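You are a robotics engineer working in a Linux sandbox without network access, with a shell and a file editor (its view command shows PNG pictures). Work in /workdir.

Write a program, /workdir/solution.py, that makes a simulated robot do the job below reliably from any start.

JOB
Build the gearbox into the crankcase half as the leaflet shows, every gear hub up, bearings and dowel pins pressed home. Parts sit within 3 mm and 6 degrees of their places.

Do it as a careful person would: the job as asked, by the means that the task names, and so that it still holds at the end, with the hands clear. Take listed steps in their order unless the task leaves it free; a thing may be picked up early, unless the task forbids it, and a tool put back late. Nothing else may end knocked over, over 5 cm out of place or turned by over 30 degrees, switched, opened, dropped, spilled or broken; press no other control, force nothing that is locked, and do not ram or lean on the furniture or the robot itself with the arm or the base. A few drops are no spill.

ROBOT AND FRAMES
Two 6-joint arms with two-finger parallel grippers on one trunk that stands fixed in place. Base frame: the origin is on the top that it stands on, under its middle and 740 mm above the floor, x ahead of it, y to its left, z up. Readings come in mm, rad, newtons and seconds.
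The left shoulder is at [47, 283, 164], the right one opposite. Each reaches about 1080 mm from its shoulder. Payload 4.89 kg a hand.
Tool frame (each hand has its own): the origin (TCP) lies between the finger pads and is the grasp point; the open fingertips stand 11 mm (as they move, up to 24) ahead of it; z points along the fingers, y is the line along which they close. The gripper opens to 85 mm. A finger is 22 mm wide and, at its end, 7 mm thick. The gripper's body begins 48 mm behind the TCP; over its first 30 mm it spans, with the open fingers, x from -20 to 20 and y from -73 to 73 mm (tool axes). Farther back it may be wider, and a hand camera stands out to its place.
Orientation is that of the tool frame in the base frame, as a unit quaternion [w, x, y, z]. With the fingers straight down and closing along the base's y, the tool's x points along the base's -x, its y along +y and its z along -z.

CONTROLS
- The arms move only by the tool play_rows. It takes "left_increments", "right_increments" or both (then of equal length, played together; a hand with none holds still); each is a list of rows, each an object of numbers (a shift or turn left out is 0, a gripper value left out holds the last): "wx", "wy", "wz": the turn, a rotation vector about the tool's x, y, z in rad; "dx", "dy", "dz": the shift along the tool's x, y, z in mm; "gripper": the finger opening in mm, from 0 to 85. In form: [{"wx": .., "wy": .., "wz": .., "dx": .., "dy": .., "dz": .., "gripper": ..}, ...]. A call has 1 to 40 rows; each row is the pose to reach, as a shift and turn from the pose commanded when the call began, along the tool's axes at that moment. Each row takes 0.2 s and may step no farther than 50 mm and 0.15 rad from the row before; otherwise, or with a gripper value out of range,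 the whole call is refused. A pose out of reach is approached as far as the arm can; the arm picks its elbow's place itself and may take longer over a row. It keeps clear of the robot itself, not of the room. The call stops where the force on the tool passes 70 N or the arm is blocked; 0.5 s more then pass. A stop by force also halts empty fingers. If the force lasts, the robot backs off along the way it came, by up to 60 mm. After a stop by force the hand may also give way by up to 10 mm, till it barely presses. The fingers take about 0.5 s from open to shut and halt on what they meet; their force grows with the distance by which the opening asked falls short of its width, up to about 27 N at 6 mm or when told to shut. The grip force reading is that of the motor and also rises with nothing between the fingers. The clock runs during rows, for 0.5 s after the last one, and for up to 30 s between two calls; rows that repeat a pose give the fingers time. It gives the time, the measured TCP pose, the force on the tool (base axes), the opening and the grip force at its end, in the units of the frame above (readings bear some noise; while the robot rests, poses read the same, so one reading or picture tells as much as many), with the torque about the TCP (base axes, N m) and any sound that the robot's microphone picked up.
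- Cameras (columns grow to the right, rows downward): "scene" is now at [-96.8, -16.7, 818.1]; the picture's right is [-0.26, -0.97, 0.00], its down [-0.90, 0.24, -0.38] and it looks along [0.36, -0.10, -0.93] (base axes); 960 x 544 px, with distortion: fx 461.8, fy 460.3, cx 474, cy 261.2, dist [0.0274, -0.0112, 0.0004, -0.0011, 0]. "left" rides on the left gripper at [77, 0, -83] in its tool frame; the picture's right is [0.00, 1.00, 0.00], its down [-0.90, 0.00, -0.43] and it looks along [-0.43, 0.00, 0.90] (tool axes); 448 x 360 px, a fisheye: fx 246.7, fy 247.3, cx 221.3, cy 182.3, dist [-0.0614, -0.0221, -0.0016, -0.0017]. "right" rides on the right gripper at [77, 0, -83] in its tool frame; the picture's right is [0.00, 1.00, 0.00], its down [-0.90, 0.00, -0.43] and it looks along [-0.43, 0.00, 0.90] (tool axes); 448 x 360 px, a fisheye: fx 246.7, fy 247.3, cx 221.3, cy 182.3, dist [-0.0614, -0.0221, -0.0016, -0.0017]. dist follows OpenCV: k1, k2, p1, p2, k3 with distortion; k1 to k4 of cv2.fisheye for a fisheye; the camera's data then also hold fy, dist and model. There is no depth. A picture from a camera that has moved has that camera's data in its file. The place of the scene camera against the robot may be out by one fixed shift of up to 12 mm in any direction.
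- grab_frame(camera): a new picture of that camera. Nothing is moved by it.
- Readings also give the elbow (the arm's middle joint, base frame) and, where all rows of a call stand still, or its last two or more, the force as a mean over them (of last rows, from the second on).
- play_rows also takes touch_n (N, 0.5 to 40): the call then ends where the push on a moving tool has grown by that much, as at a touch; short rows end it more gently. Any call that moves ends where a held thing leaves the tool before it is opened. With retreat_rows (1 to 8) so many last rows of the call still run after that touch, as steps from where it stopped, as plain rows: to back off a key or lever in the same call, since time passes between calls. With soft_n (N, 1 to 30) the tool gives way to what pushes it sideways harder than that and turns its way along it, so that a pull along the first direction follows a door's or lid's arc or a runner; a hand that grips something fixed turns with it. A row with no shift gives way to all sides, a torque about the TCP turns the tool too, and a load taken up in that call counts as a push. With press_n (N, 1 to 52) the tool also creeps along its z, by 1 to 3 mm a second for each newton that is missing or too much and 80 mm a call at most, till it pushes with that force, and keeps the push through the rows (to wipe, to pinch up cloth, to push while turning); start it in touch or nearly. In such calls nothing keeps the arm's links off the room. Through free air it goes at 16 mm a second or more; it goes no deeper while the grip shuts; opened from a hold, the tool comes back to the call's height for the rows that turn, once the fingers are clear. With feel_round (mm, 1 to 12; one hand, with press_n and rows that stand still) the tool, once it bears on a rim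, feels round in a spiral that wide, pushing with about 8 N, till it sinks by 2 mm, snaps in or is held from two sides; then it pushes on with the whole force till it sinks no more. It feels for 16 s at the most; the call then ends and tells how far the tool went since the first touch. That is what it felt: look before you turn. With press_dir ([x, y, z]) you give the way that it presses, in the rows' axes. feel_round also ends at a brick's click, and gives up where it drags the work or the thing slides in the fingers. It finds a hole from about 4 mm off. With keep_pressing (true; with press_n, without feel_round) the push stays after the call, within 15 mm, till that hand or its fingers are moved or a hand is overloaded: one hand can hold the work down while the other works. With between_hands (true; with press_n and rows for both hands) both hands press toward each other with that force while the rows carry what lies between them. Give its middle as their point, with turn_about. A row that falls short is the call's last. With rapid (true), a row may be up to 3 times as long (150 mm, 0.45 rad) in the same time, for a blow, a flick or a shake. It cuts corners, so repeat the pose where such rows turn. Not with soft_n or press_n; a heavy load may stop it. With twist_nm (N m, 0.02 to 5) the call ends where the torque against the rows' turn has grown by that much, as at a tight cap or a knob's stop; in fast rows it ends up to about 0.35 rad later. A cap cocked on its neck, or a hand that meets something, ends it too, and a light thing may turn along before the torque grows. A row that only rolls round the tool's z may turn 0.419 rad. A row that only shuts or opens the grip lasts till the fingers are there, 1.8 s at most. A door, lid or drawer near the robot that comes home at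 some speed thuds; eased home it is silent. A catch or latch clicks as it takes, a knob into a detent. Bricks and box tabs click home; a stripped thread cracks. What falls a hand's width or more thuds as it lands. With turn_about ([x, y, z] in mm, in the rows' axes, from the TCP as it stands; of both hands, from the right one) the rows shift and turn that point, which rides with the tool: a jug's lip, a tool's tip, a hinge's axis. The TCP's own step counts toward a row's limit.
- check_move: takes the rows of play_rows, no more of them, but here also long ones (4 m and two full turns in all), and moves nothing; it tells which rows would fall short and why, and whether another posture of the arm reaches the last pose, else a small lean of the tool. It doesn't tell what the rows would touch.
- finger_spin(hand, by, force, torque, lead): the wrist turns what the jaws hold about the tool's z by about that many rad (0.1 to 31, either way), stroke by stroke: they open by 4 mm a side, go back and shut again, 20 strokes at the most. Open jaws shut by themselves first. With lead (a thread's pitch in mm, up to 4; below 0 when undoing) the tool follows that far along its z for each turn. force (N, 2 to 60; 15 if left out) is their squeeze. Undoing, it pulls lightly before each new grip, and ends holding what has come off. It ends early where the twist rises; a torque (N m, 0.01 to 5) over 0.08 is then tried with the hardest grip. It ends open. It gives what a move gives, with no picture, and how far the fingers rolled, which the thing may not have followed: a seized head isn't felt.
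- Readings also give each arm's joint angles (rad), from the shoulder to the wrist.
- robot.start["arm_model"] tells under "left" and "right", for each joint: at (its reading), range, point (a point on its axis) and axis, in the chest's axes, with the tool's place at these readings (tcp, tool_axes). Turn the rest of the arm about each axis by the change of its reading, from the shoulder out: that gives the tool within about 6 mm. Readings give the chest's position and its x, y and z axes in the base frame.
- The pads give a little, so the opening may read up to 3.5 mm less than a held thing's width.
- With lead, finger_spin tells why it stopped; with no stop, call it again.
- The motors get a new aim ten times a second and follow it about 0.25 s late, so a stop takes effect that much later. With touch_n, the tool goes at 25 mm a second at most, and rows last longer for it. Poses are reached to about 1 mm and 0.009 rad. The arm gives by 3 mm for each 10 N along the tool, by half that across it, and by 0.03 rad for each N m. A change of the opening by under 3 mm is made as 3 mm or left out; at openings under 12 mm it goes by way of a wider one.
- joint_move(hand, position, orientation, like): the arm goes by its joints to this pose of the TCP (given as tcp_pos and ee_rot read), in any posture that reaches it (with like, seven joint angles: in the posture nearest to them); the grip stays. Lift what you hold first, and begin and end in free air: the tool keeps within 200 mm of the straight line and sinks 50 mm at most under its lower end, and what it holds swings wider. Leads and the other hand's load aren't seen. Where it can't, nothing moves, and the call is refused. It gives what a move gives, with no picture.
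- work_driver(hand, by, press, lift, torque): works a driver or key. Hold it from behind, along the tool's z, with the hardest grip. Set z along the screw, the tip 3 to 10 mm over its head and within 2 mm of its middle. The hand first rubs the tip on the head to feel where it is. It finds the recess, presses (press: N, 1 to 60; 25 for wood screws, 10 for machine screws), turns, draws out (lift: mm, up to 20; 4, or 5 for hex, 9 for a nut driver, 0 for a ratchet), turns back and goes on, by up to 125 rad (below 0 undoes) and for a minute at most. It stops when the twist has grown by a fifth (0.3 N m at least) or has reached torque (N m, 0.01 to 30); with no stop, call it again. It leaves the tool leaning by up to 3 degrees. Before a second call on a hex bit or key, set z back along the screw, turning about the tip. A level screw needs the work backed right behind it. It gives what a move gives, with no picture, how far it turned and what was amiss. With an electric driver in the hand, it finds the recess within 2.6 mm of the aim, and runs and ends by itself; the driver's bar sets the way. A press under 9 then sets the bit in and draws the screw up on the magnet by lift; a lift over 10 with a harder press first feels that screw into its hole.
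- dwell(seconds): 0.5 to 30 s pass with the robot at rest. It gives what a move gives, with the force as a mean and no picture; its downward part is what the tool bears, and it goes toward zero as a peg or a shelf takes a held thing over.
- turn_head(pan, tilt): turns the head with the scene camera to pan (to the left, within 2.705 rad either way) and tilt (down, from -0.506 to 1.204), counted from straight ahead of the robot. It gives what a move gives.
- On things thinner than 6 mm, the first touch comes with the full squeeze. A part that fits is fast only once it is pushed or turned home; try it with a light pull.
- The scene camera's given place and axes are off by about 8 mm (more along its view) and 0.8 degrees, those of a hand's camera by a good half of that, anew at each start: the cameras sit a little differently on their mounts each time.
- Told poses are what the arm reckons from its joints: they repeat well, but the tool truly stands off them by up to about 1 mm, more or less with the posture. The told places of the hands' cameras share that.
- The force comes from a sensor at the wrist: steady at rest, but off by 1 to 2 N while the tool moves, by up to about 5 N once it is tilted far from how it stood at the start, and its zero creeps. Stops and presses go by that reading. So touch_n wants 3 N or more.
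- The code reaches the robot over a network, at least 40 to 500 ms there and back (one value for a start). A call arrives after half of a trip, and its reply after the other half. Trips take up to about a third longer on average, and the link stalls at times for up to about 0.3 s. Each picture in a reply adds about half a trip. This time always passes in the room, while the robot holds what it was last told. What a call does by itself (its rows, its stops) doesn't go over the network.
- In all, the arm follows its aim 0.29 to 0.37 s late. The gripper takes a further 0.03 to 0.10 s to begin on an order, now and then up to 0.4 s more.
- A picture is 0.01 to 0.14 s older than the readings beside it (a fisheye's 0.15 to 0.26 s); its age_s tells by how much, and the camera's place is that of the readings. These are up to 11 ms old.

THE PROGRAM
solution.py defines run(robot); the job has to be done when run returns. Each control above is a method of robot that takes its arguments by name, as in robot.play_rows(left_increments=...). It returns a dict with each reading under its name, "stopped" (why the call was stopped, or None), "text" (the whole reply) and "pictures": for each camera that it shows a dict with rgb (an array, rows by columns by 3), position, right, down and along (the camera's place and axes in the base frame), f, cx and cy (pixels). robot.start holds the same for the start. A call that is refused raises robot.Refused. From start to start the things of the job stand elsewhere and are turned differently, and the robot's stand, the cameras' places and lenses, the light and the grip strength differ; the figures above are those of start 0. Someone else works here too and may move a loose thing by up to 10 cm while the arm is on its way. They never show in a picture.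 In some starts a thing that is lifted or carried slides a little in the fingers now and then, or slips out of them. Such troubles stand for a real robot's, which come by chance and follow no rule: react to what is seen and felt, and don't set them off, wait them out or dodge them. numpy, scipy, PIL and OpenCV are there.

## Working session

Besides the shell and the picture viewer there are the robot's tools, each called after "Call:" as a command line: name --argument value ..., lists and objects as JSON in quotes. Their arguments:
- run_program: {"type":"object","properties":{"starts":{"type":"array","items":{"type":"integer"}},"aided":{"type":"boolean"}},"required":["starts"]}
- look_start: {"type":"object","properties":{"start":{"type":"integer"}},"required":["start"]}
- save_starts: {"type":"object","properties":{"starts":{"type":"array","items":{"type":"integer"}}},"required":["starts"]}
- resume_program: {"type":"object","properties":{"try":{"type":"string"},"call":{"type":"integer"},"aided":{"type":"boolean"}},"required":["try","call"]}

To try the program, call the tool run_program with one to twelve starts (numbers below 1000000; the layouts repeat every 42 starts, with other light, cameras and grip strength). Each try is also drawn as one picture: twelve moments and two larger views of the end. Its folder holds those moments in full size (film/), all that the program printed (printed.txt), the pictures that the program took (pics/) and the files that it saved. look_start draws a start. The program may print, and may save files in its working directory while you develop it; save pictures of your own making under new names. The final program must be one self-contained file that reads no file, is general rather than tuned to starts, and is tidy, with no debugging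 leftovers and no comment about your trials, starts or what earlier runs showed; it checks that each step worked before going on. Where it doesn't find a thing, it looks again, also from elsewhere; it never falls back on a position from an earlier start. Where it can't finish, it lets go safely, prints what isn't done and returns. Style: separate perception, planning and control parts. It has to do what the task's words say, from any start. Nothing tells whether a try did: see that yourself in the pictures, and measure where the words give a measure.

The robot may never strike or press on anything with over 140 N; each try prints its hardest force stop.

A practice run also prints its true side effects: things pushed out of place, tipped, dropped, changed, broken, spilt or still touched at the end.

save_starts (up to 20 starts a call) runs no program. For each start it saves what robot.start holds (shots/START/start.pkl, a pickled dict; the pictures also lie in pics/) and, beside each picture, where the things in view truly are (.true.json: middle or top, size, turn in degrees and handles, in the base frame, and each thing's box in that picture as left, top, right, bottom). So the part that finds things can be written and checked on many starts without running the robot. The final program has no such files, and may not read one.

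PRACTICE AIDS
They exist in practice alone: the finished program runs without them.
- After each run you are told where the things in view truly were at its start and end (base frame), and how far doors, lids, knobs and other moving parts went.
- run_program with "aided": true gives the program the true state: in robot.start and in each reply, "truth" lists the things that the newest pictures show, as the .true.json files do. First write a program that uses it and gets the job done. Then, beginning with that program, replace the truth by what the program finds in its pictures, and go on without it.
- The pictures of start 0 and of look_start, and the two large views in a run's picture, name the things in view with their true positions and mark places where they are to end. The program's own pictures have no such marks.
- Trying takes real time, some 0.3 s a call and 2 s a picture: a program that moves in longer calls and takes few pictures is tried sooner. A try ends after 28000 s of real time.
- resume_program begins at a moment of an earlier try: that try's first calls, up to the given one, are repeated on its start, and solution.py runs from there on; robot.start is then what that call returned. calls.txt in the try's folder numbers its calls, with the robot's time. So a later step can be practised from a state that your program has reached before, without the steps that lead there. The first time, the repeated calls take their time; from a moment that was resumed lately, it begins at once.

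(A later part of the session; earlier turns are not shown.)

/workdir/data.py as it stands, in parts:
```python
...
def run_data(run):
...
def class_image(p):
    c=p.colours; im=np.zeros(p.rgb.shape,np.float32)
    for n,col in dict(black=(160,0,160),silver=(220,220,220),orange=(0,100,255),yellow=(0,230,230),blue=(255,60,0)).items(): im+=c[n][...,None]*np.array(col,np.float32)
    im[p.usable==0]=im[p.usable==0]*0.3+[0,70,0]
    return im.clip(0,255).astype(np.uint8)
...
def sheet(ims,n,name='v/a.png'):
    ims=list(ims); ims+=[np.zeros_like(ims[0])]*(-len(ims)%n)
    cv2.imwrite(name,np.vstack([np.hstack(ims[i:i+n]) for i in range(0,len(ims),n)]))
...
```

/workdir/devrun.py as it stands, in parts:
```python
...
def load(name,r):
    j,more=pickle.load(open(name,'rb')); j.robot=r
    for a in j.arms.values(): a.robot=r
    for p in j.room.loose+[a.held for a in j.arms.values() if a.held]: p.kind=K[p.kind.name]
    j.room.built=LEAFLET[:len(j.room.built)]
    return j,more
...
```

View /workdir/runs/023_start80/film.png

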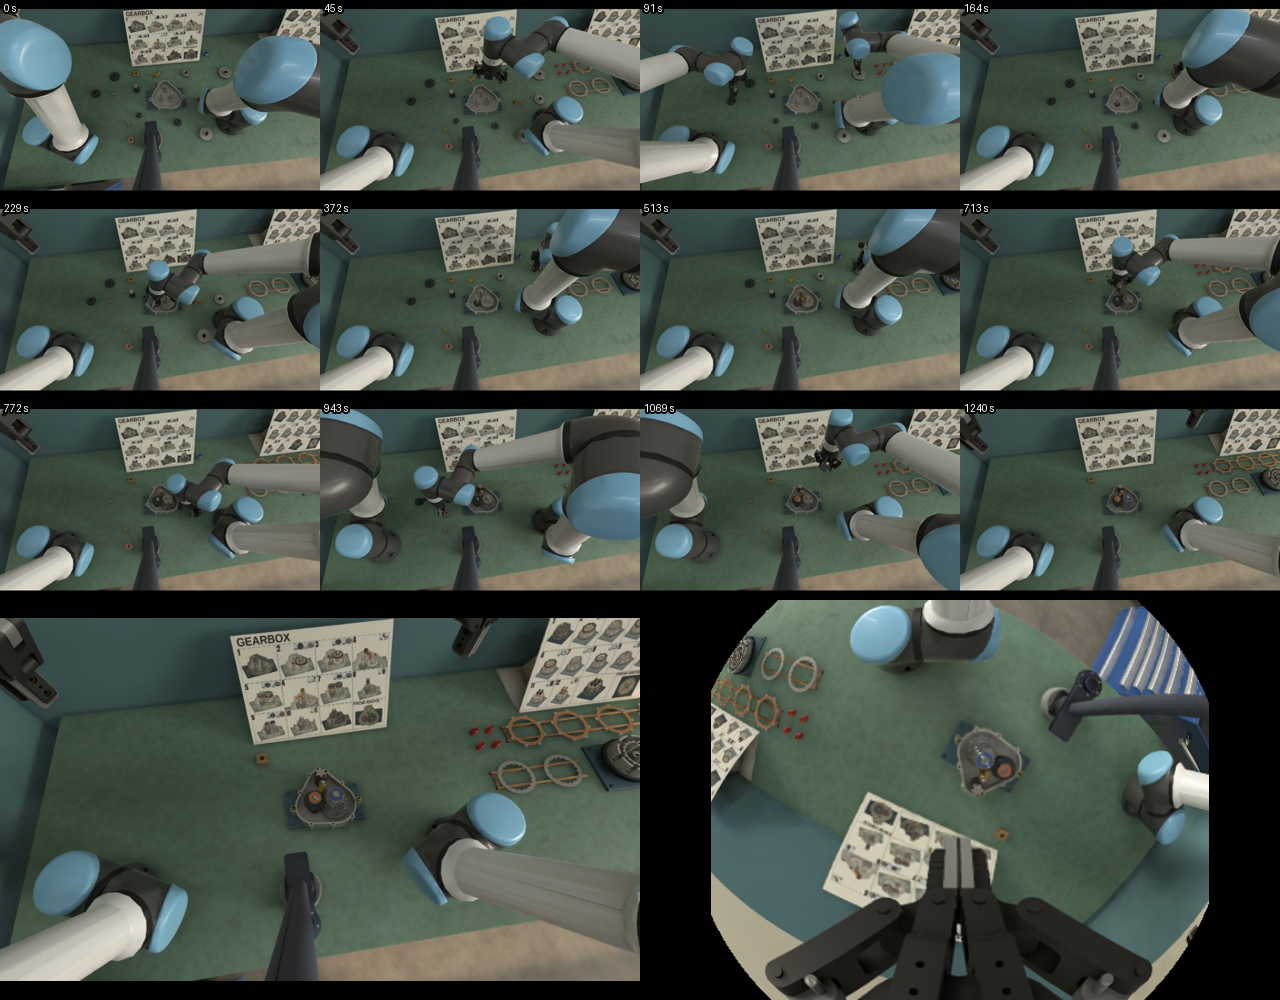

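```bash
cd /workdir; cat > a16.py <<'E'
from data import *
for run in ('023_start80','023_start76','023_start45','023_start57'):
    shots,_=pickle.load(open(f'runs/{run}/shots.pkl','rb'))
    print(run,[(s['cam'][0],len(s['truth'] or [])) for s in shots][-40:])
ims=[]
for run,tag,idx in (('023_start45','look dowel pin',(-1,)),('023_start57','look dowel pin',(-1,)),('023_start56','look smallest black gear',(1,2))):
    shots,M,pic=run_data(run); ss=[s for s in shots if s['tag']==tag and s['cam']!='scene']
    for i in idx:
        p=pic(ss[i]); im=(255*(p.rgb[:,:,::-1]/255)**0.7).astype(np.uint8); ims+=[im,class_image(p)]
sheet(ims,4)
E
python a16.py
```

```text
023_start80 [('r', 16), ('r', 16), ('r', 16), ('r', 16), ('s', 16), ('s', 15), ('r', 16), ('r', 16), ('r', 16), ('r', 16), ('r', 16), ('r', 16), ('r', 16), ('r', 16), ('r', 16), ('r', 16), ('r', 15), ('r', 15), ('r', 16), ('r', 16), ('r', 16), ('s', 15), ('s', 15), ('r', 16), ('r', 16), ('r', 16), ('r', 16), ('r', 16), ('r', 16), ('r', 16), ('r', 16), ('l', 16), ('l', 16), ('l', 16), ('r', 16), ('r', 0), ('r', 0), ('r', 0), ('r', 0), ('s', 0)]
023_start76 [('s', 0), ('r', 0), ('r', 0), ('r', 0), ('r', 0), ('r', 0), ('r', 0), ('r', 0), ('r', 0), ('r', 0), ('r', 0), ('r', 0), ('r', 0), ('l', 0), ('l', 0), ('r', 0), ('r', 0), ('r', 0), ('s', 0), ('r', 0), ('r', 0), ('r', 0), ('s', 0), ('r', 0), ('r', 0), ('r', 0), ('r', 0), ('l', 0), ('r', 0), ('r', 0), ('r', 0), ('r', 0), ('r', 0), ('l', 0), ('r', 0), ('r', 0), ('l', 0), ('r', 0), ('r', 0), ('s', 0)]
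023_start45 [('l', 0), ('r', 0), ('r', 0), ('s', 0), ('l', 0), ('r', 0), ('r', 0), ('s', 0), ('l', 0), ('r', 0), ('r', 0), ('s', 0), ('l', 0), ('r', 0), ('r', 0), ('s', 0), ('l', 0), ('r', 0), ('r', 0), ('s', 0), ('l', 0), ('r', 0), ('r', 0), ('s', 0), ('l', 0), ('r', 0), ('r', 0), ('s', 0), ('l', 0), ('r', 0), ('r', 0), ('s', 0), ('l', 0), ('r', 0), ('r', 0), ('s', 0), ('l', 0), ('r', 0), ('r', 0), ('s', 0)]
023_start57 [('l', 13), ('r', 12), ('r', 12), ('s', 12), ('l', 13), ('r', 12), ('r', 12), ('s', 12), ('l', 12), ('r', 12), ('r', 12), ('s', 12), ('l', 13), ('r', 12), ('r', 12), ('s', 12), ('l', 13), ('r', 12), ('r', 12), ('s', 12), ('l', 13), ('r', 12), ('r', 12), ('s', 12), ('l', 13), ('r', 12), ('r', 12), ('s', 12), ('l', 13), ('r', 12), ('r', 12), ('s', 12), ('l', 13), ('r', 12), ('r', 12), ('s', 12), ('l', 13), ('r', 12), ('r', 12), ('s', 12)]
```

View /workdir/v/a.png

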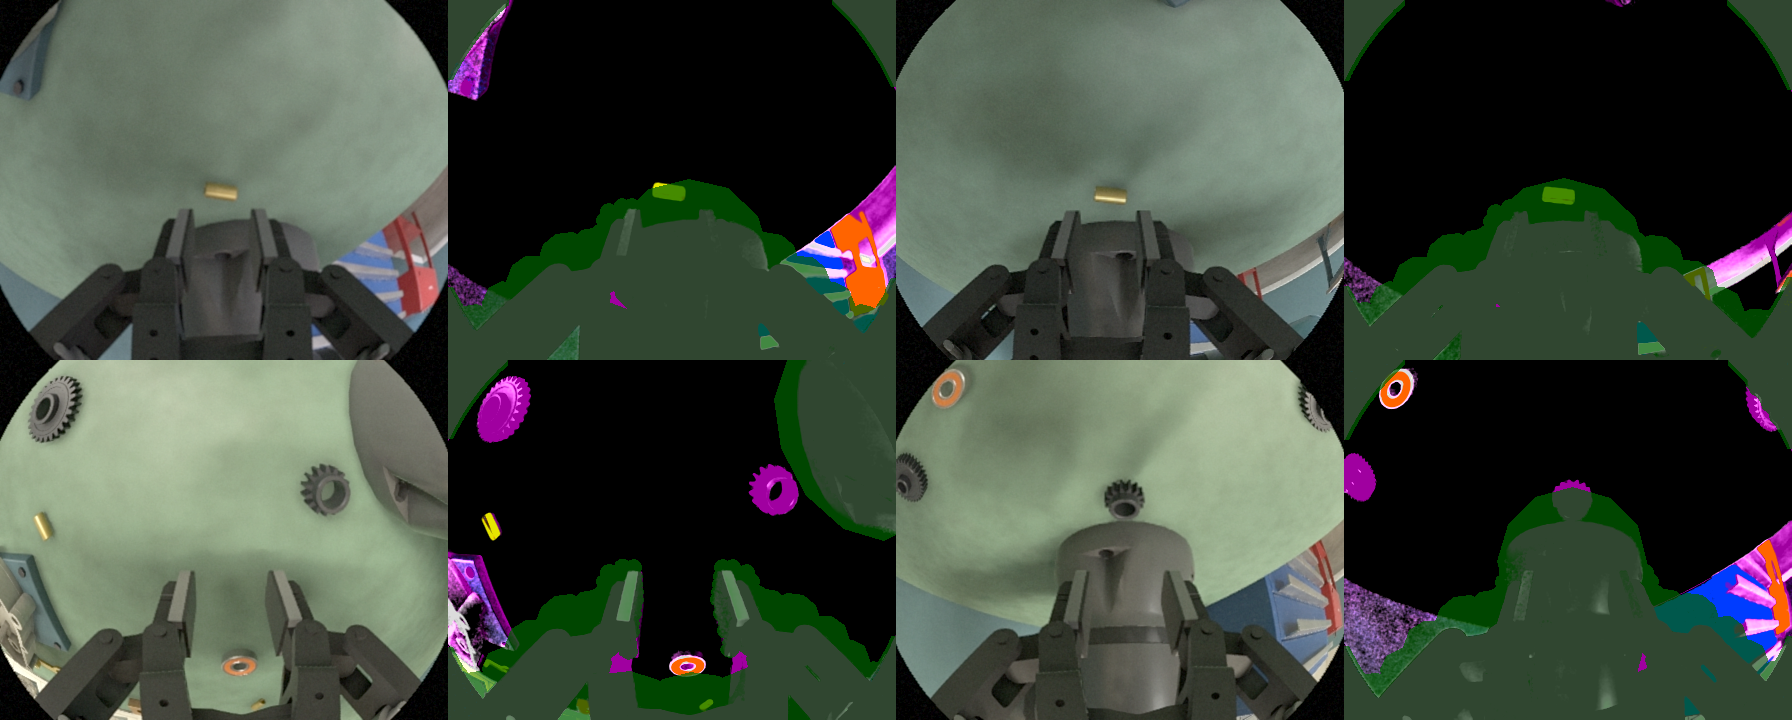

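```bash
cd /workdir && wc -l src/*.py && cat src/a_base.py src/b_robot.py
```

```text
   312 src/a_base.py
   302 src/b_robot.py
   202 src/c_picture.py
   267 src/d_parts.py
   383 src/f_plan.py
   219 src/g_control.py
   414 src/h_job.py
  2099 total
"""Build the gearbox into the crankcase half, in the order of the leaflet.

Lengths are in mm and angles in rad, in the base frame unless noted.
The file has five parts: models, perception, planning, control and the job itself.
"""
from contextlib import suppress
from dataclasses import dataclass, replace
from functools import cached_property
from itertools import takewhile

import cv2
import numpy as np
from scipy.optimize import least_squares
from scipy.sparse.csgraph import dijkstra
from scipy.spatial.transform import Rotation

# ======================================================================================
# Models: geometry, the parts and the crankcase
# ======================================================================================

HANDS = ("left", "right")
UP = np.array([0.0, 0.0, 1.0])
DOWN = np.diag([-1.0, 1.0, -1.0])       # fingers down, camera toward -x
DEG = np.pi / 180
TURNS = np.arange(0, 360, 10) * DEG


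class Trouble(Exception):
    """A step did not work; the text says why."""


class Slipped(Trouble):
    """The held part has left the fingers."""


class Elsewhere(Trouble):
    """A part does not lie as the plan took it to."""


class Blocked(Trouble):
    """An arm did not get where it was sent."""


class NoWay(Trouble):
    """There is no route for an arm."""


class Stuck(Trouble):
    """A part is on its shaft or in its hole, but not home."""


def rot(axis, angle):
    """Rotation matrices about a coordinate axis, for any array of angles."""
    angle = np.asarray(angle, float)
    matrix = np.zeros(angle.shape + (3, 3))
    i, j = (axis + 1) % 3, (axis + 2) % 3
    matrix[..., axis, axis] = 1
    matrix[..., i, i] = matrix[..., j, j] = np.cos(angle)
    matrix[..., j, i] = np.sin(angle)
    matrix[..., i, j] = -np.sin(angle)
    return matrix


def to_rotvec(matrix):
    return Rotation.from_matrix(matrix).as_rotvec()


def from_rotvec(vector):
    return Rotation.from_rotvec(vector).as_matrix()


def norm(vector):
    return np.linalg.norm(vector, axis=-1)


def wrap(angle, period=2 * np.pi):
    return (angle + period / 2) % period - period / 2


def heading(angle):
    """Level unit vectors at these angles."""
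    angle = np.asarray(angle, float)
    return np.stack([np.cos(angle), np.sin(angle), 0 * angle], -1)


def at_height(point, z):
    return np.array([point[0], point[1], z], float)


def circle(radius, count=36):
    return radius * heading(np.arange(count) * 2 * np.pi / count)


@dataclass
class Pose:
    """A place and a turn; both may carry leading array dimensions."""
    p: np.ndarray
    R: np.ndarray

    def __matmul__(self, other):
        return Pose(self.p + (self.R @ other.p[..., None])[..., 0], self.R @ other.R)

    def __getitem__(self, index):
        return Pose(self.p[index], self.R[index])

    def inverse(self):
        back = np.swapaxes(self.R, -1, -2)
        return Pose(-(back @ self.p[..., None])[..., 0], back)

    def apply(self, points):
        return np.asarray(points, float) @ self.R.T + self.p

    def moved(self, shift):
        return Pose(self.p + shift, self.R)

    def toward(self, other, share):
        turn = from_rotvec(share * to_rotvec(self.R.T @ other.R))
        return Pose(self.p + share * (other.p - self.p), self.R @ turn)

    @property
    def yaw(self):
        return np.arctan2(self.R[..., 1, 0], self.R[..., 0, 0])


def level_pose(x, y, yaw=0.0, z=0.0):
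    return Pose(np.array([x, y, z], float), rot(2, yaw))


class Grid:
    """A level square raster: columns run along x and rows along y."""

    def __init__(self, middle, half, step, z=0.0):
        self.step, self.z = step, z
        counts = np.ceil(np.broadcast_to(half, 2) / step).astype(int)
        self.origin = np.asarray(middle, float)[:2] - counts * step
        self.shape = (2 * counts[1] + 1, 2 * counts[0] + 1)

    def points(self):
        rows, columns = np.indices(self.shape)
        return np.stack([self.origin[0] + columns * self.step, self.origin[1] + rows * self.step,
                         np.full(self.shape, self.z)], -1)

    def widened(self, cells):
        counts = np.array(self.shape[::-1]) // 2
        return Grid(self.place(*counts), (counts + cells - 0.5) * self.step, self.step, self.z)

    def place(self, column, row):
        return self.origin + np.array([column, row]) * self.step

    def paint(self, shapes, count):
        """Paint (label, outline) pairs one over the other. Returns a soft mask for each of the labels 1 to count."""
        fine = 3
        image = np.zeros((self.shape[0] * fine, self.shape[1] * fine), np.uint8)
        for label, outline in shapes:
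            cells = (outline[:, :2] - self.origin) / self.step * fine + (fine - 1) / 2
            cv2.fillPoly(image, [np.round(cells * 16).astype(np.int32)], label, shift=4)
        return [cv2.resize((image == label).astype(np.float32), self.shape[::-1], interpolation=cv2.INTER_AREA)
                for label in range(1, count + 1)]


# The crankcase's frame lies on the table between the shafts, x toward the drum's socket.
THIN, THICK, RAIL, SOCKET = (0.0, 26.25), (0.0, -26.25), (46.0, 0.0), (75.6, 0.0)
DOWEL_HOLES = ((0.0, 83.2), (0.0, -91.4))
BOLT_HOLES = ((-56.6, -12.92), (-48.52, 43.68), (44.89, 60.08), (92.66, 28.5),
              (100.96, -21.19), (56.76, -57.44), (-43.51, -66.45))
RIM_CIRCLES = ((0.0, 28.5, 51.2), (0.2, -27.7, 58.5), (75.7, 0.0, 33.2))
RIM_Z, RIM_WIDTH = 48.5, 5.3
SHAFT_TOP, SHOULDER, RAIL_TOP, SOCKET_TOP = 108.5, 94.0, 94.0, 35.0
CASE_MIDDLE = (22.0, -4.0, RIM_Z)


def rim_outline(inset=0.0):
    """The rim's outer edge in the crankcase's frame: the hull of three circles."""
    normals = circle(1.0, 72)[:, :2]
    circles = np.array(RIM_CIRCLES)
    chosen = circles[np.argmax(normals @ circles[:, :2].T + circles[:, 2], axis=1)]
    return chosen[:, :2] + normals * (chosen[:, 2:] - inset)


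@dataclass(frozen=True)
class Kind:
    """A sort of part. Its frame lies at its foot, z up its axis, x toward a fork's jaws."""
    name: str
    family: str
    colour: str
    slices: tuple       # (radius, from z, to z) of the round pieces
    bore: float         # radius of the hole along the axis
    grip: float         # width between the pads
    grip_z: float       # height of the fingertips over its foot when it is taken upright
    period: int = 0     # degrees of turn after which it looks the same; 0 if it is round
    jaws: float = 0.0   # inner radius of a fork's jaws

    @property
    def radius(self):
        return max(piece[0] for piece in self.slices)

    @property
    def height(self):
        return max(piece[2] for piece in self.slices)

    @property
    def taken_by_hub(self):
        return self.family == "gear" and self.grip_z >= self.slices[0][2]


FORK_REACH, FORK_BLADE = 53.0, 4.0


def gear(size, colour, diameter):
    hub, bore = (11.0, 7.7) if colour == "black" else (15.0, 10.2)
    # Fingertips that rest on the face keep a gear from tipping. One with no face to speak of is taken by its teeth.
    grip, grip_z = (2 * hub, 10.0) if diameter > 2 * hub + 10 else (diameter - 2.5, 2.0)
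    return Kind(f"{size} {colour} gear", "gear", colour, ((diameter / 2, 0, 10), (hub, 10, 17)), bore, grip, grip_z)


BLACK_GEARS = [gear(size, "black", diameter) for size, diameter in
               (("smallest", 27.5), ("small", 38.0), ("large", 47.0), ("largest", 55.0))]
SILVER_GEARS = [gear(size, "silver", diameter) for size, diameter in
                (("largest", 80.0), ("large", 69.5), ("small", 61.0), ("smallest", 52.5))]
WIDE_FORK = Kind("wide shift fork", "fork", "orange", ((8.7, 0, 16),), 5.3, 17.3, 5.5, 360, 15.9)
NARROW_FORK = Kind("narrow shift fork", "fork", "yellow", ((8.7, 0, 16),), 5.3, 17.3, 5.5, 360, 11.7)
DRUM = Kind("shift drum", "drum", "black", ((6, 0, 12), (16, 12, 64), (13.5, 64, 70)), 0.0, 32.0, 40.0, 60)
SMALL_BEARING = Kind("small ball bearing", "bearing", "orange", ((16, 0, 10),), 6.0, 32.0, 2.5)
LARGE_BEARING = Kind("large ball bearing", "bearing", "blue", ((20, 0, 12),), 8.5, 40.0, 2.5)
DOWEL = Kind("dowel pin", "dowel", "yellow", ((5, 0, 20),), 0.0, 10.0, 13.0)
BLOCK = Kind("wooden block", "block", "orange", ((22, 0, 14),), 6.0, 34.0, 4.0, 90)
KINDS = BLACK_GEARS + SILVER_GEARS + [WIDE_FORK, NARROW_FORK, DRUM, SMALL_BEARING, LARGE_BEARING, DOWEL, BLOCK]


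@dataclass(frozen=True)
class Step:
    """One part's place in the crankcase: heights are those of the part's foot."""
    kind: Kind
    place: tuple
    entry: float        # where it meets its shaft or hole
    seat: float         # where it is home
    toward: tuple = None  # the shaft that a fork's jaws go round

    @property
    def yaw(self):
        return np.arctan2(*np.subtract(self.toward, self.place)[::-1]) if self.toward else 0.0

    @property
    def top(self):
        return self.seat + self.kind.height

    @property
    def pressed(self):
        return self.kind.family in ("bearing", "dowel")


def gear_pair(level):
    return [Step(gears[level], shaft, SHAFT_TOP, 26.0 + 17 * level)
            for gears, shaft in ((BLACK_GEARS, THIN), (SILVER_GEARS, THICK))]


LEAFLET = (gear_pair(0) + gear_pair(1) + [Step(WIDE_FORK, RAIL, RAIL_TOP, 53.0, THICK)]
           + gear_pair(2) + [Step(NARROW_FORK, RAIL, RAIL_TOP, 70.0, THIN)] + gear_pair(3)
           + [Step(DRUM, SOCKET, SOCKET_TOP, 23.0),
              Step(SMALL_BEARING, THIN, SHAFT_TOP, 95.0), Step(LARGE_BEARING, THICK, SHAFT_TOP, 95.0)]
           + [Step(DOWEL, hole, RIM_Z, 40.0) for hole in DOWEL_HOLES])


@dataclass(eq=False)
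class Part:
    """A part as it was found."""
    kind: Kind
    pose: Pose
    score: float = 1.0  # how well it matched
    pixel: float = 0.0  # mm to a pixel where it was seen

    @property
    def lying(self):
        return abs(self.pose.R[2, 2]) < 0.5

    @property
    def shows_yaw(self):
        return self.lying or self.kind.period > 0

    @property
    def sure(self):
        """Whether it was seen well enough to leave no doubt."""
        least = {"gear": 0.68, "dowel": 0.68, "drum": 0.6}.get(self.kind.family, 0.45)
        return self.pixel < 2.0 and self.score > least

    @property
    def yaw(self):
        """Where a fork's jaws point, or the top of a lying part."""
        return np.arctan2(self.pose.R[1, 2], self.pose.R[0, 2]) if self.lying else self.pose.yaw

    @property
    def middle(self):
        return self.pose.apply([24.0 if self.kind.jaws else 0.0, 0.0, self.kind.height / 2])

    def columns(self):
        """Upright cylinders (x, y, radius, top) that enclose it."""
        kind = self.kind
        if self.lying:
            count = int(kind.height / kind.radius) + 1
            along = np.linspace(0.6 * kind.radius, kind.height - 0.6 * kind.radius, count)
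            return [(*self.pose.apply([0, 0, z])[:2], 1.2 * kind.radius, 2 * kind.radius) for z in along]
        x, y, z = self.pose.p
        found = [(x, y, radius, z + top) for radius, _, top in kind.slices]
        if kind.jaws:
            found += [(*self.pose.apply([along, 0, 0])[:2], radius, z + FORK_BLADE)
                      for along, radius in ((16, 8), (28, 8), (FORK_REACH - 2, kind.jaws + 5))]
        return found


def lying_pose(kind, middle, yaw):
    """A drum or dowel on its side, its axis pointing along yaw."""
    return Pose(at_height(middle, kind.radius) - heading(yaw) * kind.height / 2, rot(2, yaw) @ rot(1, np.pi / 2))


# ======================================================================================
# Models: the robot and the room
# ======================================================================================

SHOULDER_AT = np.array([60.0, 420.0, 164.0])    # the left arm; the right one is its mirror image
MIRROR = np.diag([1.0, -1.0, 1.0])
UPPER_ARM, FOREARM, SIDE_OFFSET, WRIST, HAND_LENGTH = 425.0, 392.0, 134.0, 100.0, 242.0
JOINT_LOW = np.array([-2.917, -1.608, 0.3, -1.102, 0.37, -2.934])      # short of the stops and of stretched postures
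JOINT_HIGH = np.array([2.917, 1.905, 2.757, 4.715, 2.77, 2.934])
CAMERA_IN_TOOL = Pose(np.array([77.0, 0.0, -83.0]),
                      np.array([[0, 1, 0], [-0.9026, 0, -0.4305], [-0.4305, 0, 0.9026]]).T)
MAST = (((0, 0, 0), (0, 0, 8), 50), ((-5, 0, 100), (-165, 0, 850), 20), ((-120, 0, 830), (-120, 0, 850), 70))
MAST_PLATE = ((-110, -27, 45), (62, 27, 102))
LEAFLET_HALF, LEAFLET_SLOPE = 210.0, 1.98     # half its width, and how steeply its sheet rises from its foot
ARM_GAP, MAST_GAP, ROOM_GAP = 25.0, 14.0, 20.0      # what an arm keeps from either arm, the mast and the furniture
TRAVEL_FLOOR = 72.0                           # hands travel above the tallest loose part, wherever it may stand


def other(hand):
    return HANDS[1 - HANDS.index(hand)]


def fingertip(width):
    """How far the fingertips stand ahead of the TCP at this opening."""
    return np.sqrt(57.5 ** 2 - (width / 2 - 5.7) ** 2) - 33


def posture_of(hand, pose):
    """The arm's posture for a tool pose: (swing, wrist out, wrist up, pitch, wrist turn, tool turn)."""
    p, R = (pose.p @ MIRROR, MIRROR @ pose.R @ MIRROR) if hand == "right" else (pose.p, pose.R)
    d = p - HAND_LENGTH * R[..., 2] - SHOULDER_AT
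    out = np.sqrt(np.maximum(d[..., 0] ** 2 + d[..., 1] ** 2 - SIDE_OFFSET ** 2, 0.0))
    swing = wrap(-np.arctan2(d[..., 1], d[..., 0]) - np.arctan2(SIDE_OFFSET, out))
    rest = rot(2, swing) @ R @ DOWN
    pitch = np.arctan2(rest[..., 0, 2], rest[..., 2, 2])
    posture = np.stack([swing, out - WRIST * np.cos(pitch), d[..., 2] + WRIST * np.sin(pitch), pitch,
                        np.arccos(np.clip(rest[..., 1, 2], -1, 1)),
                        np.arctan2(rest[..., 1, 0], rest[..., 1, 1])], -1)
    return np.where((out > 0)[..., None], posture, [0, 0, 0, 0, 0, 0])


def joints_of(posture):
    swing, out, up, pitch, wrist, tool = np.moveaxis(posture, -1, 0)
    bend = (out ** 2 + up ** 2 - UPPER_ARM ** 2 - FOREARM ** 2) / (2 * UPPER_ARM * FOREARM)
    elbow = np.arccos(np.clip(bend, -1, 1))
    lift = np.arctan2(out, up) - np.arctan2(FOREARM * np.sin(elbow), UPPER_ARM + FOREARM * np.cos(elbow))
    return np.stack([swing, lift, elbow, lift + elbow - pitch, wrist, tool], -1)


def reach_gap(posture):
    """Ample where the joints are within their ranges; else below zero, the more so the farther out they are."""
    joints = joints_of(posture)
    spare = np.minimum(joints - JOINT_LOW, JOINT_HIGH - joints).min(-1)
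    return np.where(spare > 0, 99.0, 200 * spare - 20)


class Body:
    """An arm in one or many postures: its tool's pose and its links as capsules."""

    def __init__(self, hand, posture):
        swing, lift, elbow, _, wrist, tool = np.moveaxis(joints_of(posture), -1, 0)
        pitch, turn = posture[..., 3], rot(2, -swing)
        flip = MIRROR if hand == "right" else np.eye(3)
        side = turn[..., 1] @ flip
        along = lambda a: (np.sin(a)[..., None] * turn[..., 0] + np.cos(a)[..., None] * UP) @ flip
        upper, fore, link = along(lift), along(lift + elbow), along(pitch + np.pi / 2)
        R = flip @ turn @ rot(1, pitch) @ rot(0, wrist - np.pi / 2) @ rot(2, tool) @ DOWN @ flip
        base = SHOULDER_AT @ flip + 0 * side
        joint = base + UPPER_ARM * upper - 7 * side
        first = joint + FOREARM * fore
        second = first - 127 * side
        third = second + WRIST * link
        self.tool = Pose(third + HAND_LENGTH * R[..., 2], R)
        at = lambda *point: self.tool.p + R @ np.array(point, float)
        self.links = [
            (base - 160 * UP, base + 20 * UP, 60), (base - 38 * side, base - 158 * side, 60),
            (base - 138 * side, base - 138 * side + 400 * upper, 50), (joint - 20 * side, joint - 140 * side, 55),
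            (joint + 10 * fore, joint + 390 * fore, 38), (first + 20 * side, first - 120 * side, 40),
            (second - 10 * link, second + 110 * link, 40), (at(0, 0, -262), at(0, 0, -100), 39),
            (at(45, 0, -105), at(85, 0, -98), 18), (at(-40, 0, -100), at(-40, 0, -105), 22),
            (at(0, -58, -80), at(0, 58, -80), 18), (at(0, -58, -42), at(0, 58, -42), 16),
            (at(0, -48, 0), at(0, 48, 0), 11)]

    def balls(self, first, last=13):
        """Some of the links as rows of balls: centres and radii."""
        counts = (3, 3, 9, 3, 11, 4, 4, 6, 3, 1, 5, 5, 5)
        centres, radii = [], []
        for (start, end, radius), count in list(zip(self.links, counts))[first:last]:
            centres += [start + share * (end - start) for share in np.linspace(0, 1, count)]
            radii += [radius] * count
        return np.stack(centres, -2), np.array(radii, float)


def hand_balls(width):
    """The gripper in detail, as balls (x, y, z, radius) in the tool's frame."""
    half, tip, balls = width / 2, fingertip(width), []
    for side in (-1, 1):
        for x in (-10, -5, 0, 5, 10):
            balls += [(x, side * (half + out), tip - back, 1) for out, back in
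                      ((1, 1), (6, 1), (12, 6), (1, 12), (12, 14), (12, 24), (1, 24), (1, 36))]
        for share in np.linspace(0, 1, 4):
            y, z = (half + 20) * (1 - share) + 60 * share, (tip - 44) * (1 - share) - 66 * share
            balls += [(x, side * y, z, 10) for x in (-9, 9)]
        balls += [(x, side * (half + 14), tip - 33, 7) for x in (-7, 7)]
        balls += [(0, side * 55, -50, 19)] * bool(width > 50)
    balls += [(x, y, -58, 10) for x in (-18, 0, 18) for y in (-28, -14, 0, 14, 28)]
    balls += [(0, 0, -100, 39), (0, 0, -140, 39), (85, 0, -98, 21), (58, 0, -105, 18), (0, 0, -200, 41),
              (-44, -9, -97, 15), (-44, 9, -97, 15), (-44, 0, -112, 19)]
    return np.array(balls, float)


def finger_balls(tool, width):
    """Balls that cover the fingers in the hand camera's picture: centres and radii."""
    balls = hand_balls(width)
    balls = balls[balls[:, 2] > -70]
    balls[:, 1] += 3 * np.sign(balls[:, 1]) * (balls[:, 2] > -40)
    return tool.apply(balls[:, :3]), balls[:, 3] + 3


def mast_balls():
    """The mast and the arms' feet as balls that cover them in a picture: centres and radii."""
    balls = [(0, 0, z, 54) for z in (0, 25)] + [(x, 0, z, 34) for x in range(-100, 55, 15) for z in (70, 95)]
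    balls += [(-5 - 160 * share, 0, 100 + 750 * share, 24) for share in np.linspace(0, 0.7, 24)]
    balls += [(SHOULDER_AT[0], side * SHOULDER_AT[1], 0, 82) for side in (-1, 1)]
    balls = np.array(balls, float)
    return balls[:, :3], balls[:, 3]


def part_balls(part):
    """A held part as balls; its pose is given in the tool's frame."""
    kind = part.kind
    ring = circle(kind.radius - 4, 12)
    points = np.vstack([ring + z * UP for z in np.arange(4, kind.height, 12)])
    if kind.jaws:
        points = np.vstack([points, [(x, y, 4) for x, y in ((20, 0), (35, 0), (52, 17), (52, -17))]])
    return np.c_[part.pose.apply(points), np.full(len(points), 4.0)]


def hand_and_load(tool, width, held=None):
    """The gripper and what it holds as balls in the room: centres and radii."""
    balls = hand_balls(width) if held is None else np.vstack([hand_balls(width), part_balls(held)])
    return tool.p[..., None, :] + balls[:, :3] @ np.swapaxes(tool.R, -1, -2), balls[:, 3]


def lowest(balls):
    centres, radii = balls
    return (centres[..., 2] - radii).min(-1)


def capsule_gap(balls, capsules):
    """The least distance between balls and capsules; both may vary from posture to posture."""
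    centres, radii = balls
    gap = np.inf
    for start, end, radius in capsules:
        start = np.asarray(start, float)[..., None, :]
        axis, offset = np.asarray(end, float)[..., None, :] - start, centres - start
        share = np.clip(np.sum(offset * axis, -1) / np.sum(axis * axis, -1), 0, 1)
        gap = np.minimum(gap, (norm(offset - share[..., None] * axis) - radii).min(-1) - radius)
    return gap


def foot_gap(balls):
    """How far balls are outside the bulge round either arm's foot, which the robot lets no hand enter."""
    centres, radii = balls
    out = np.hypot(centres[..., 0] - SHOULDER_AT[0], np.abs(centres[..., 1]) - SHOULDER_AT[1])
    return (np.hypot(np.maximum(out - 50, 0), centres[..., 2] - 55) - radii).min(-1) - 51


def box_distance(points, low, high):
    outside = np.maximum(np.subtract(low, points), np.subtract(points, high))
    return norm(np.maximum(outside, 0)) + np.minimum(outside.max(-1), 0)


def prism_distance(sideways, above):
    return np.where((sideways > 0) & (above > 0), np.hypot(sideways, above), np.maximum(sideways, above))


class Room:
    """What stands round the robot. The furniture is fixed against the crankcase."""

    FURNITURE = (((440, -2000, -900), (900, 2000, 2000)),        # wall behind the table
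                 ((-2000, 775, -900), (900, 1200, 2000)),        # wall to the left
                 ((-2000, 370, -900), (-340, 1200, 240)),        # tool cabinet
                 ((-2000, 370, -900), (-620, 1200, 520)),        # tool box on it
                 ((-70, -1500, -50), (240, -470, 35)),           # parts of the neighbouring job
                 ((-70, -1500, -50), (240, -740, 110)),
                 ((215, -1500, -50), (440, -650, 280)))          # its leaflet
    OUTLINE = Grid((20, 0), 200, 1.0)

    def __init__(self, case):
        self.case = case
        self.leaflet_from_case = level_pose(215, -15)   # until it is found, it counts as wide and near
        self.leaflet_half = 280.0
        self.loose = []                                 # parts on the table
        self.built = []                                 # steps that are done
        inside = (self.OUTLINE.paint([(1, rim_outline())], 1)[0] > 0.5).astype(np.uint8)
        self.rim = (cv2.distanceTransform(1 - inside, cv2.DIST_L2, 0) - cv2.distanceTransform(inside, cv2.DIST_L2, 0))

    @property
    def leaflet(self):
        """The pose of the middle of the leaflet's foot."""
        return self.case @ self.leaflet_from_case

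    def safe_height(self, point):
        """The height from which a hand over this point is free to go its way."""
        x, y, _ = self.case.inverse().apply(point)
        return SHAFT_TOP + 10 if -60 < x < 130 and abs(y) < 65 else TRAVEL_FLOOR + 3

    def seat(self, step, z=None, turn=0.0):
        """The pose of a step's part over its place, its foot at height z."""
        z = step.seat if z is None else z
        turn = np.asarray(turn, float)
        place = self.case.apply(at_height(step.place, z))
        return Pose(place + np.zeros(turn.shape + (3,)), rot(2, self.case.yaw + step.yaw + turn))

    def table_grid(self, step):
        return Grid(self.case.apply([40, 150, 0]), (410, 640), step, 8.0)

    def on_table(self, points):
        """Which points are on the part of the table that belongs to this job."""
        x, y, _ = np.moveaxis(self.case.inverse().apply(points), -1, 0)
        return (x > -365) & (x < 440) & (y < 770) & ((y > -485) | (x < -70))

    def solids(self):
        """The crankcase and the leaflet as convex pieces, each given by its corners."""
        prism = lambda outline, top: np.vstack([np.c_[outline[:, :2], np.full(len(outline), z)] for z in (0, top)])
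        pieces = [prism(rim_outline(-3), RIM_Z), prism(np.array([(-42, -110), (-42, 104), (70, 104), (70, -110)]), 16)]
        pieces += [prism(circle(radius, 12)[:, :2] + place, top) for place, radius, top in
                   ((THIN, 28, SHAFT_TOP), (THICK, 30, SHAFT_TOP), (RAIL, 9, RAIL_TOP), (SOCKET, 16, RAIL_TOP),
                    (DOWEL_HOLES[0], 10, 62), (DOWEL_HOLES[1], 10, 62))]
        tent = [(x, side * (self.leaflet_half + 6), z) for side in (-1, 1) for x, z in ((-8, 0), (134, 270), (200, 0))]
        return [self.case.apply(piece) for piece in pieces] + [self.leaflet.apply(tent)]

    def columns(self, skip=None):
        posts = [(THIN, 7.5, SHOULDER), (THIN, 6, SHAFT_TOP), (THICK, 10, SHOULDER), (THICK, 8.5, SHAFT_TOP),
                 (RAIL, 5, RAIL_TOP), (SOCKET, 13, SOCKET_TOP)]
        posts += [(hole, 7, RIM_Z) for hole in BOLT_HOLES] + [(hole, 9.5, RIM_Z) for hole in DOWEL_HOLES]
        found = [(*self.case.apply(at_height(place, 0))[:2], radius, top) for place, radius, top in posts]
        for part in self.loose + [Part(step.kind, self.seat(step)) for step in self.built]:
            if part is not skip:
                found += part.columns()
        return np.array(found)

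    def leaflet_distance(self, points):
        x, y, z = np.moveaxis(self.leaflet.inverse().apply(points), -1, 0)
        face = np.maximum(0.45 * z - 0.89 * x, z - 270)
        return prism_distance(np.abs(y) - self.leaflet_half, face)

    def furniture_gap(self, balls):
        centres, radii = balls
        local = self.case.inverse().apply(centres)
        gaps = [box_distance(local, low, high) for low, high in self.FURNITURE]
        gaps += [self.leaflet_distance(centres), centres[..., 2], box_distance(centres, *MAST_PLATE) + 8]
        return (np.min(gaps, axis=0) - radii).min(-1)

    def things_gap(self, balls, skip=None):
        """The least distance of balls from the table and what stands on it."""
        centres, radii = balls
        gaps = np.minimum(centres[..., 2], self.leaflet_distance(centres) - 4)
        low = centres[..., 2] - radii < SHAFT_TOP + 40
        if low.any():
            points = centres[low]
            local = self.case.inverse().apply(points)
            cells = np.clip(np.round(local[:, :2] - self.OUTLINE.origin), 0, len(self.rim) - 1).astype(int)
            wall = self.rim[cells[:, 1], cells[:, 0]]
            near = np.min([prism_distance(np.maximum(wall, -wall - RIM_WIDTH), points[:, 2] - RIM_Z),
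                           prism_distance(wall, points[:, 2] - 26),
                           box_distance(local, (-42, -110, -10), (70, 104, 16)),
                           box_distance(points, *MAST_PLATE) - 5], axis=0)
            least, most = points.min(0) - 60, points.max(0) + 60
            for x, y, radius, top in self.columns(skip):
                if least[0] < x + radius and x - radius < most[0] and least[1] < y + radius and y - radius < most[1]:
                    sideways = np.hypot(points[:, 0] - x, points[:, 1] - y) - radius
                    near = np.minimum(near, prism_distance(sideways, points[:, 2] - top))
            gaps[low] = np.minimum(gaps[low], near)
        return (gaps - radii).min(-1)

    def hand_gap(self, tool, width, held=None, skip=None):
        """The room to spare for the gripper and its load."""
        return np.minimum(self.things_gap(hand_and_load(tool, width, held), skip), foot_gap(hand_and_load(tool, width)))

    def arm_gap(self, hand, posture, idle=None):
        """The arm's room to spare from itself, the mast, the furniture and the other arm (given its posture)."""
        body = Body(hand, posture)
        far, wrists = body.balls(5), body.balls(1, 7)
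        gaps = [reach_gap(posture),
                capsule_gap(far, body.links[:3]) - ARM_GAP,
                capsule_gap(body.balls(4, 5), body.links[:2]) - ARM_GAP,
                capsule_gap(body.balls(8), body.links[4:5]) - ARM_GAP,
                capsule_gap(body.balls(1), MAST) - MAST_GAP,
                self.furniture_gap(wrists) - ROOM_GAP,
                self.furniture_gap(body.balls(7, 10)) - 4,
                self.things_gap(body.balls(2, 7)) - 15,
                self.arms_gap(hand, body.balls(1), idle)]
        return np.min(gaps, axis=0)

    @staticmethod
    def arms_gap(hand, balls, idle):
        links = Body(other(hand), np.array([0, 300, 300, 0, 1.5, 0.]) if idle is None else idle).links
        return capsule_gap(balls, links[:1] if idle is None else links) - ARM_GAP
```

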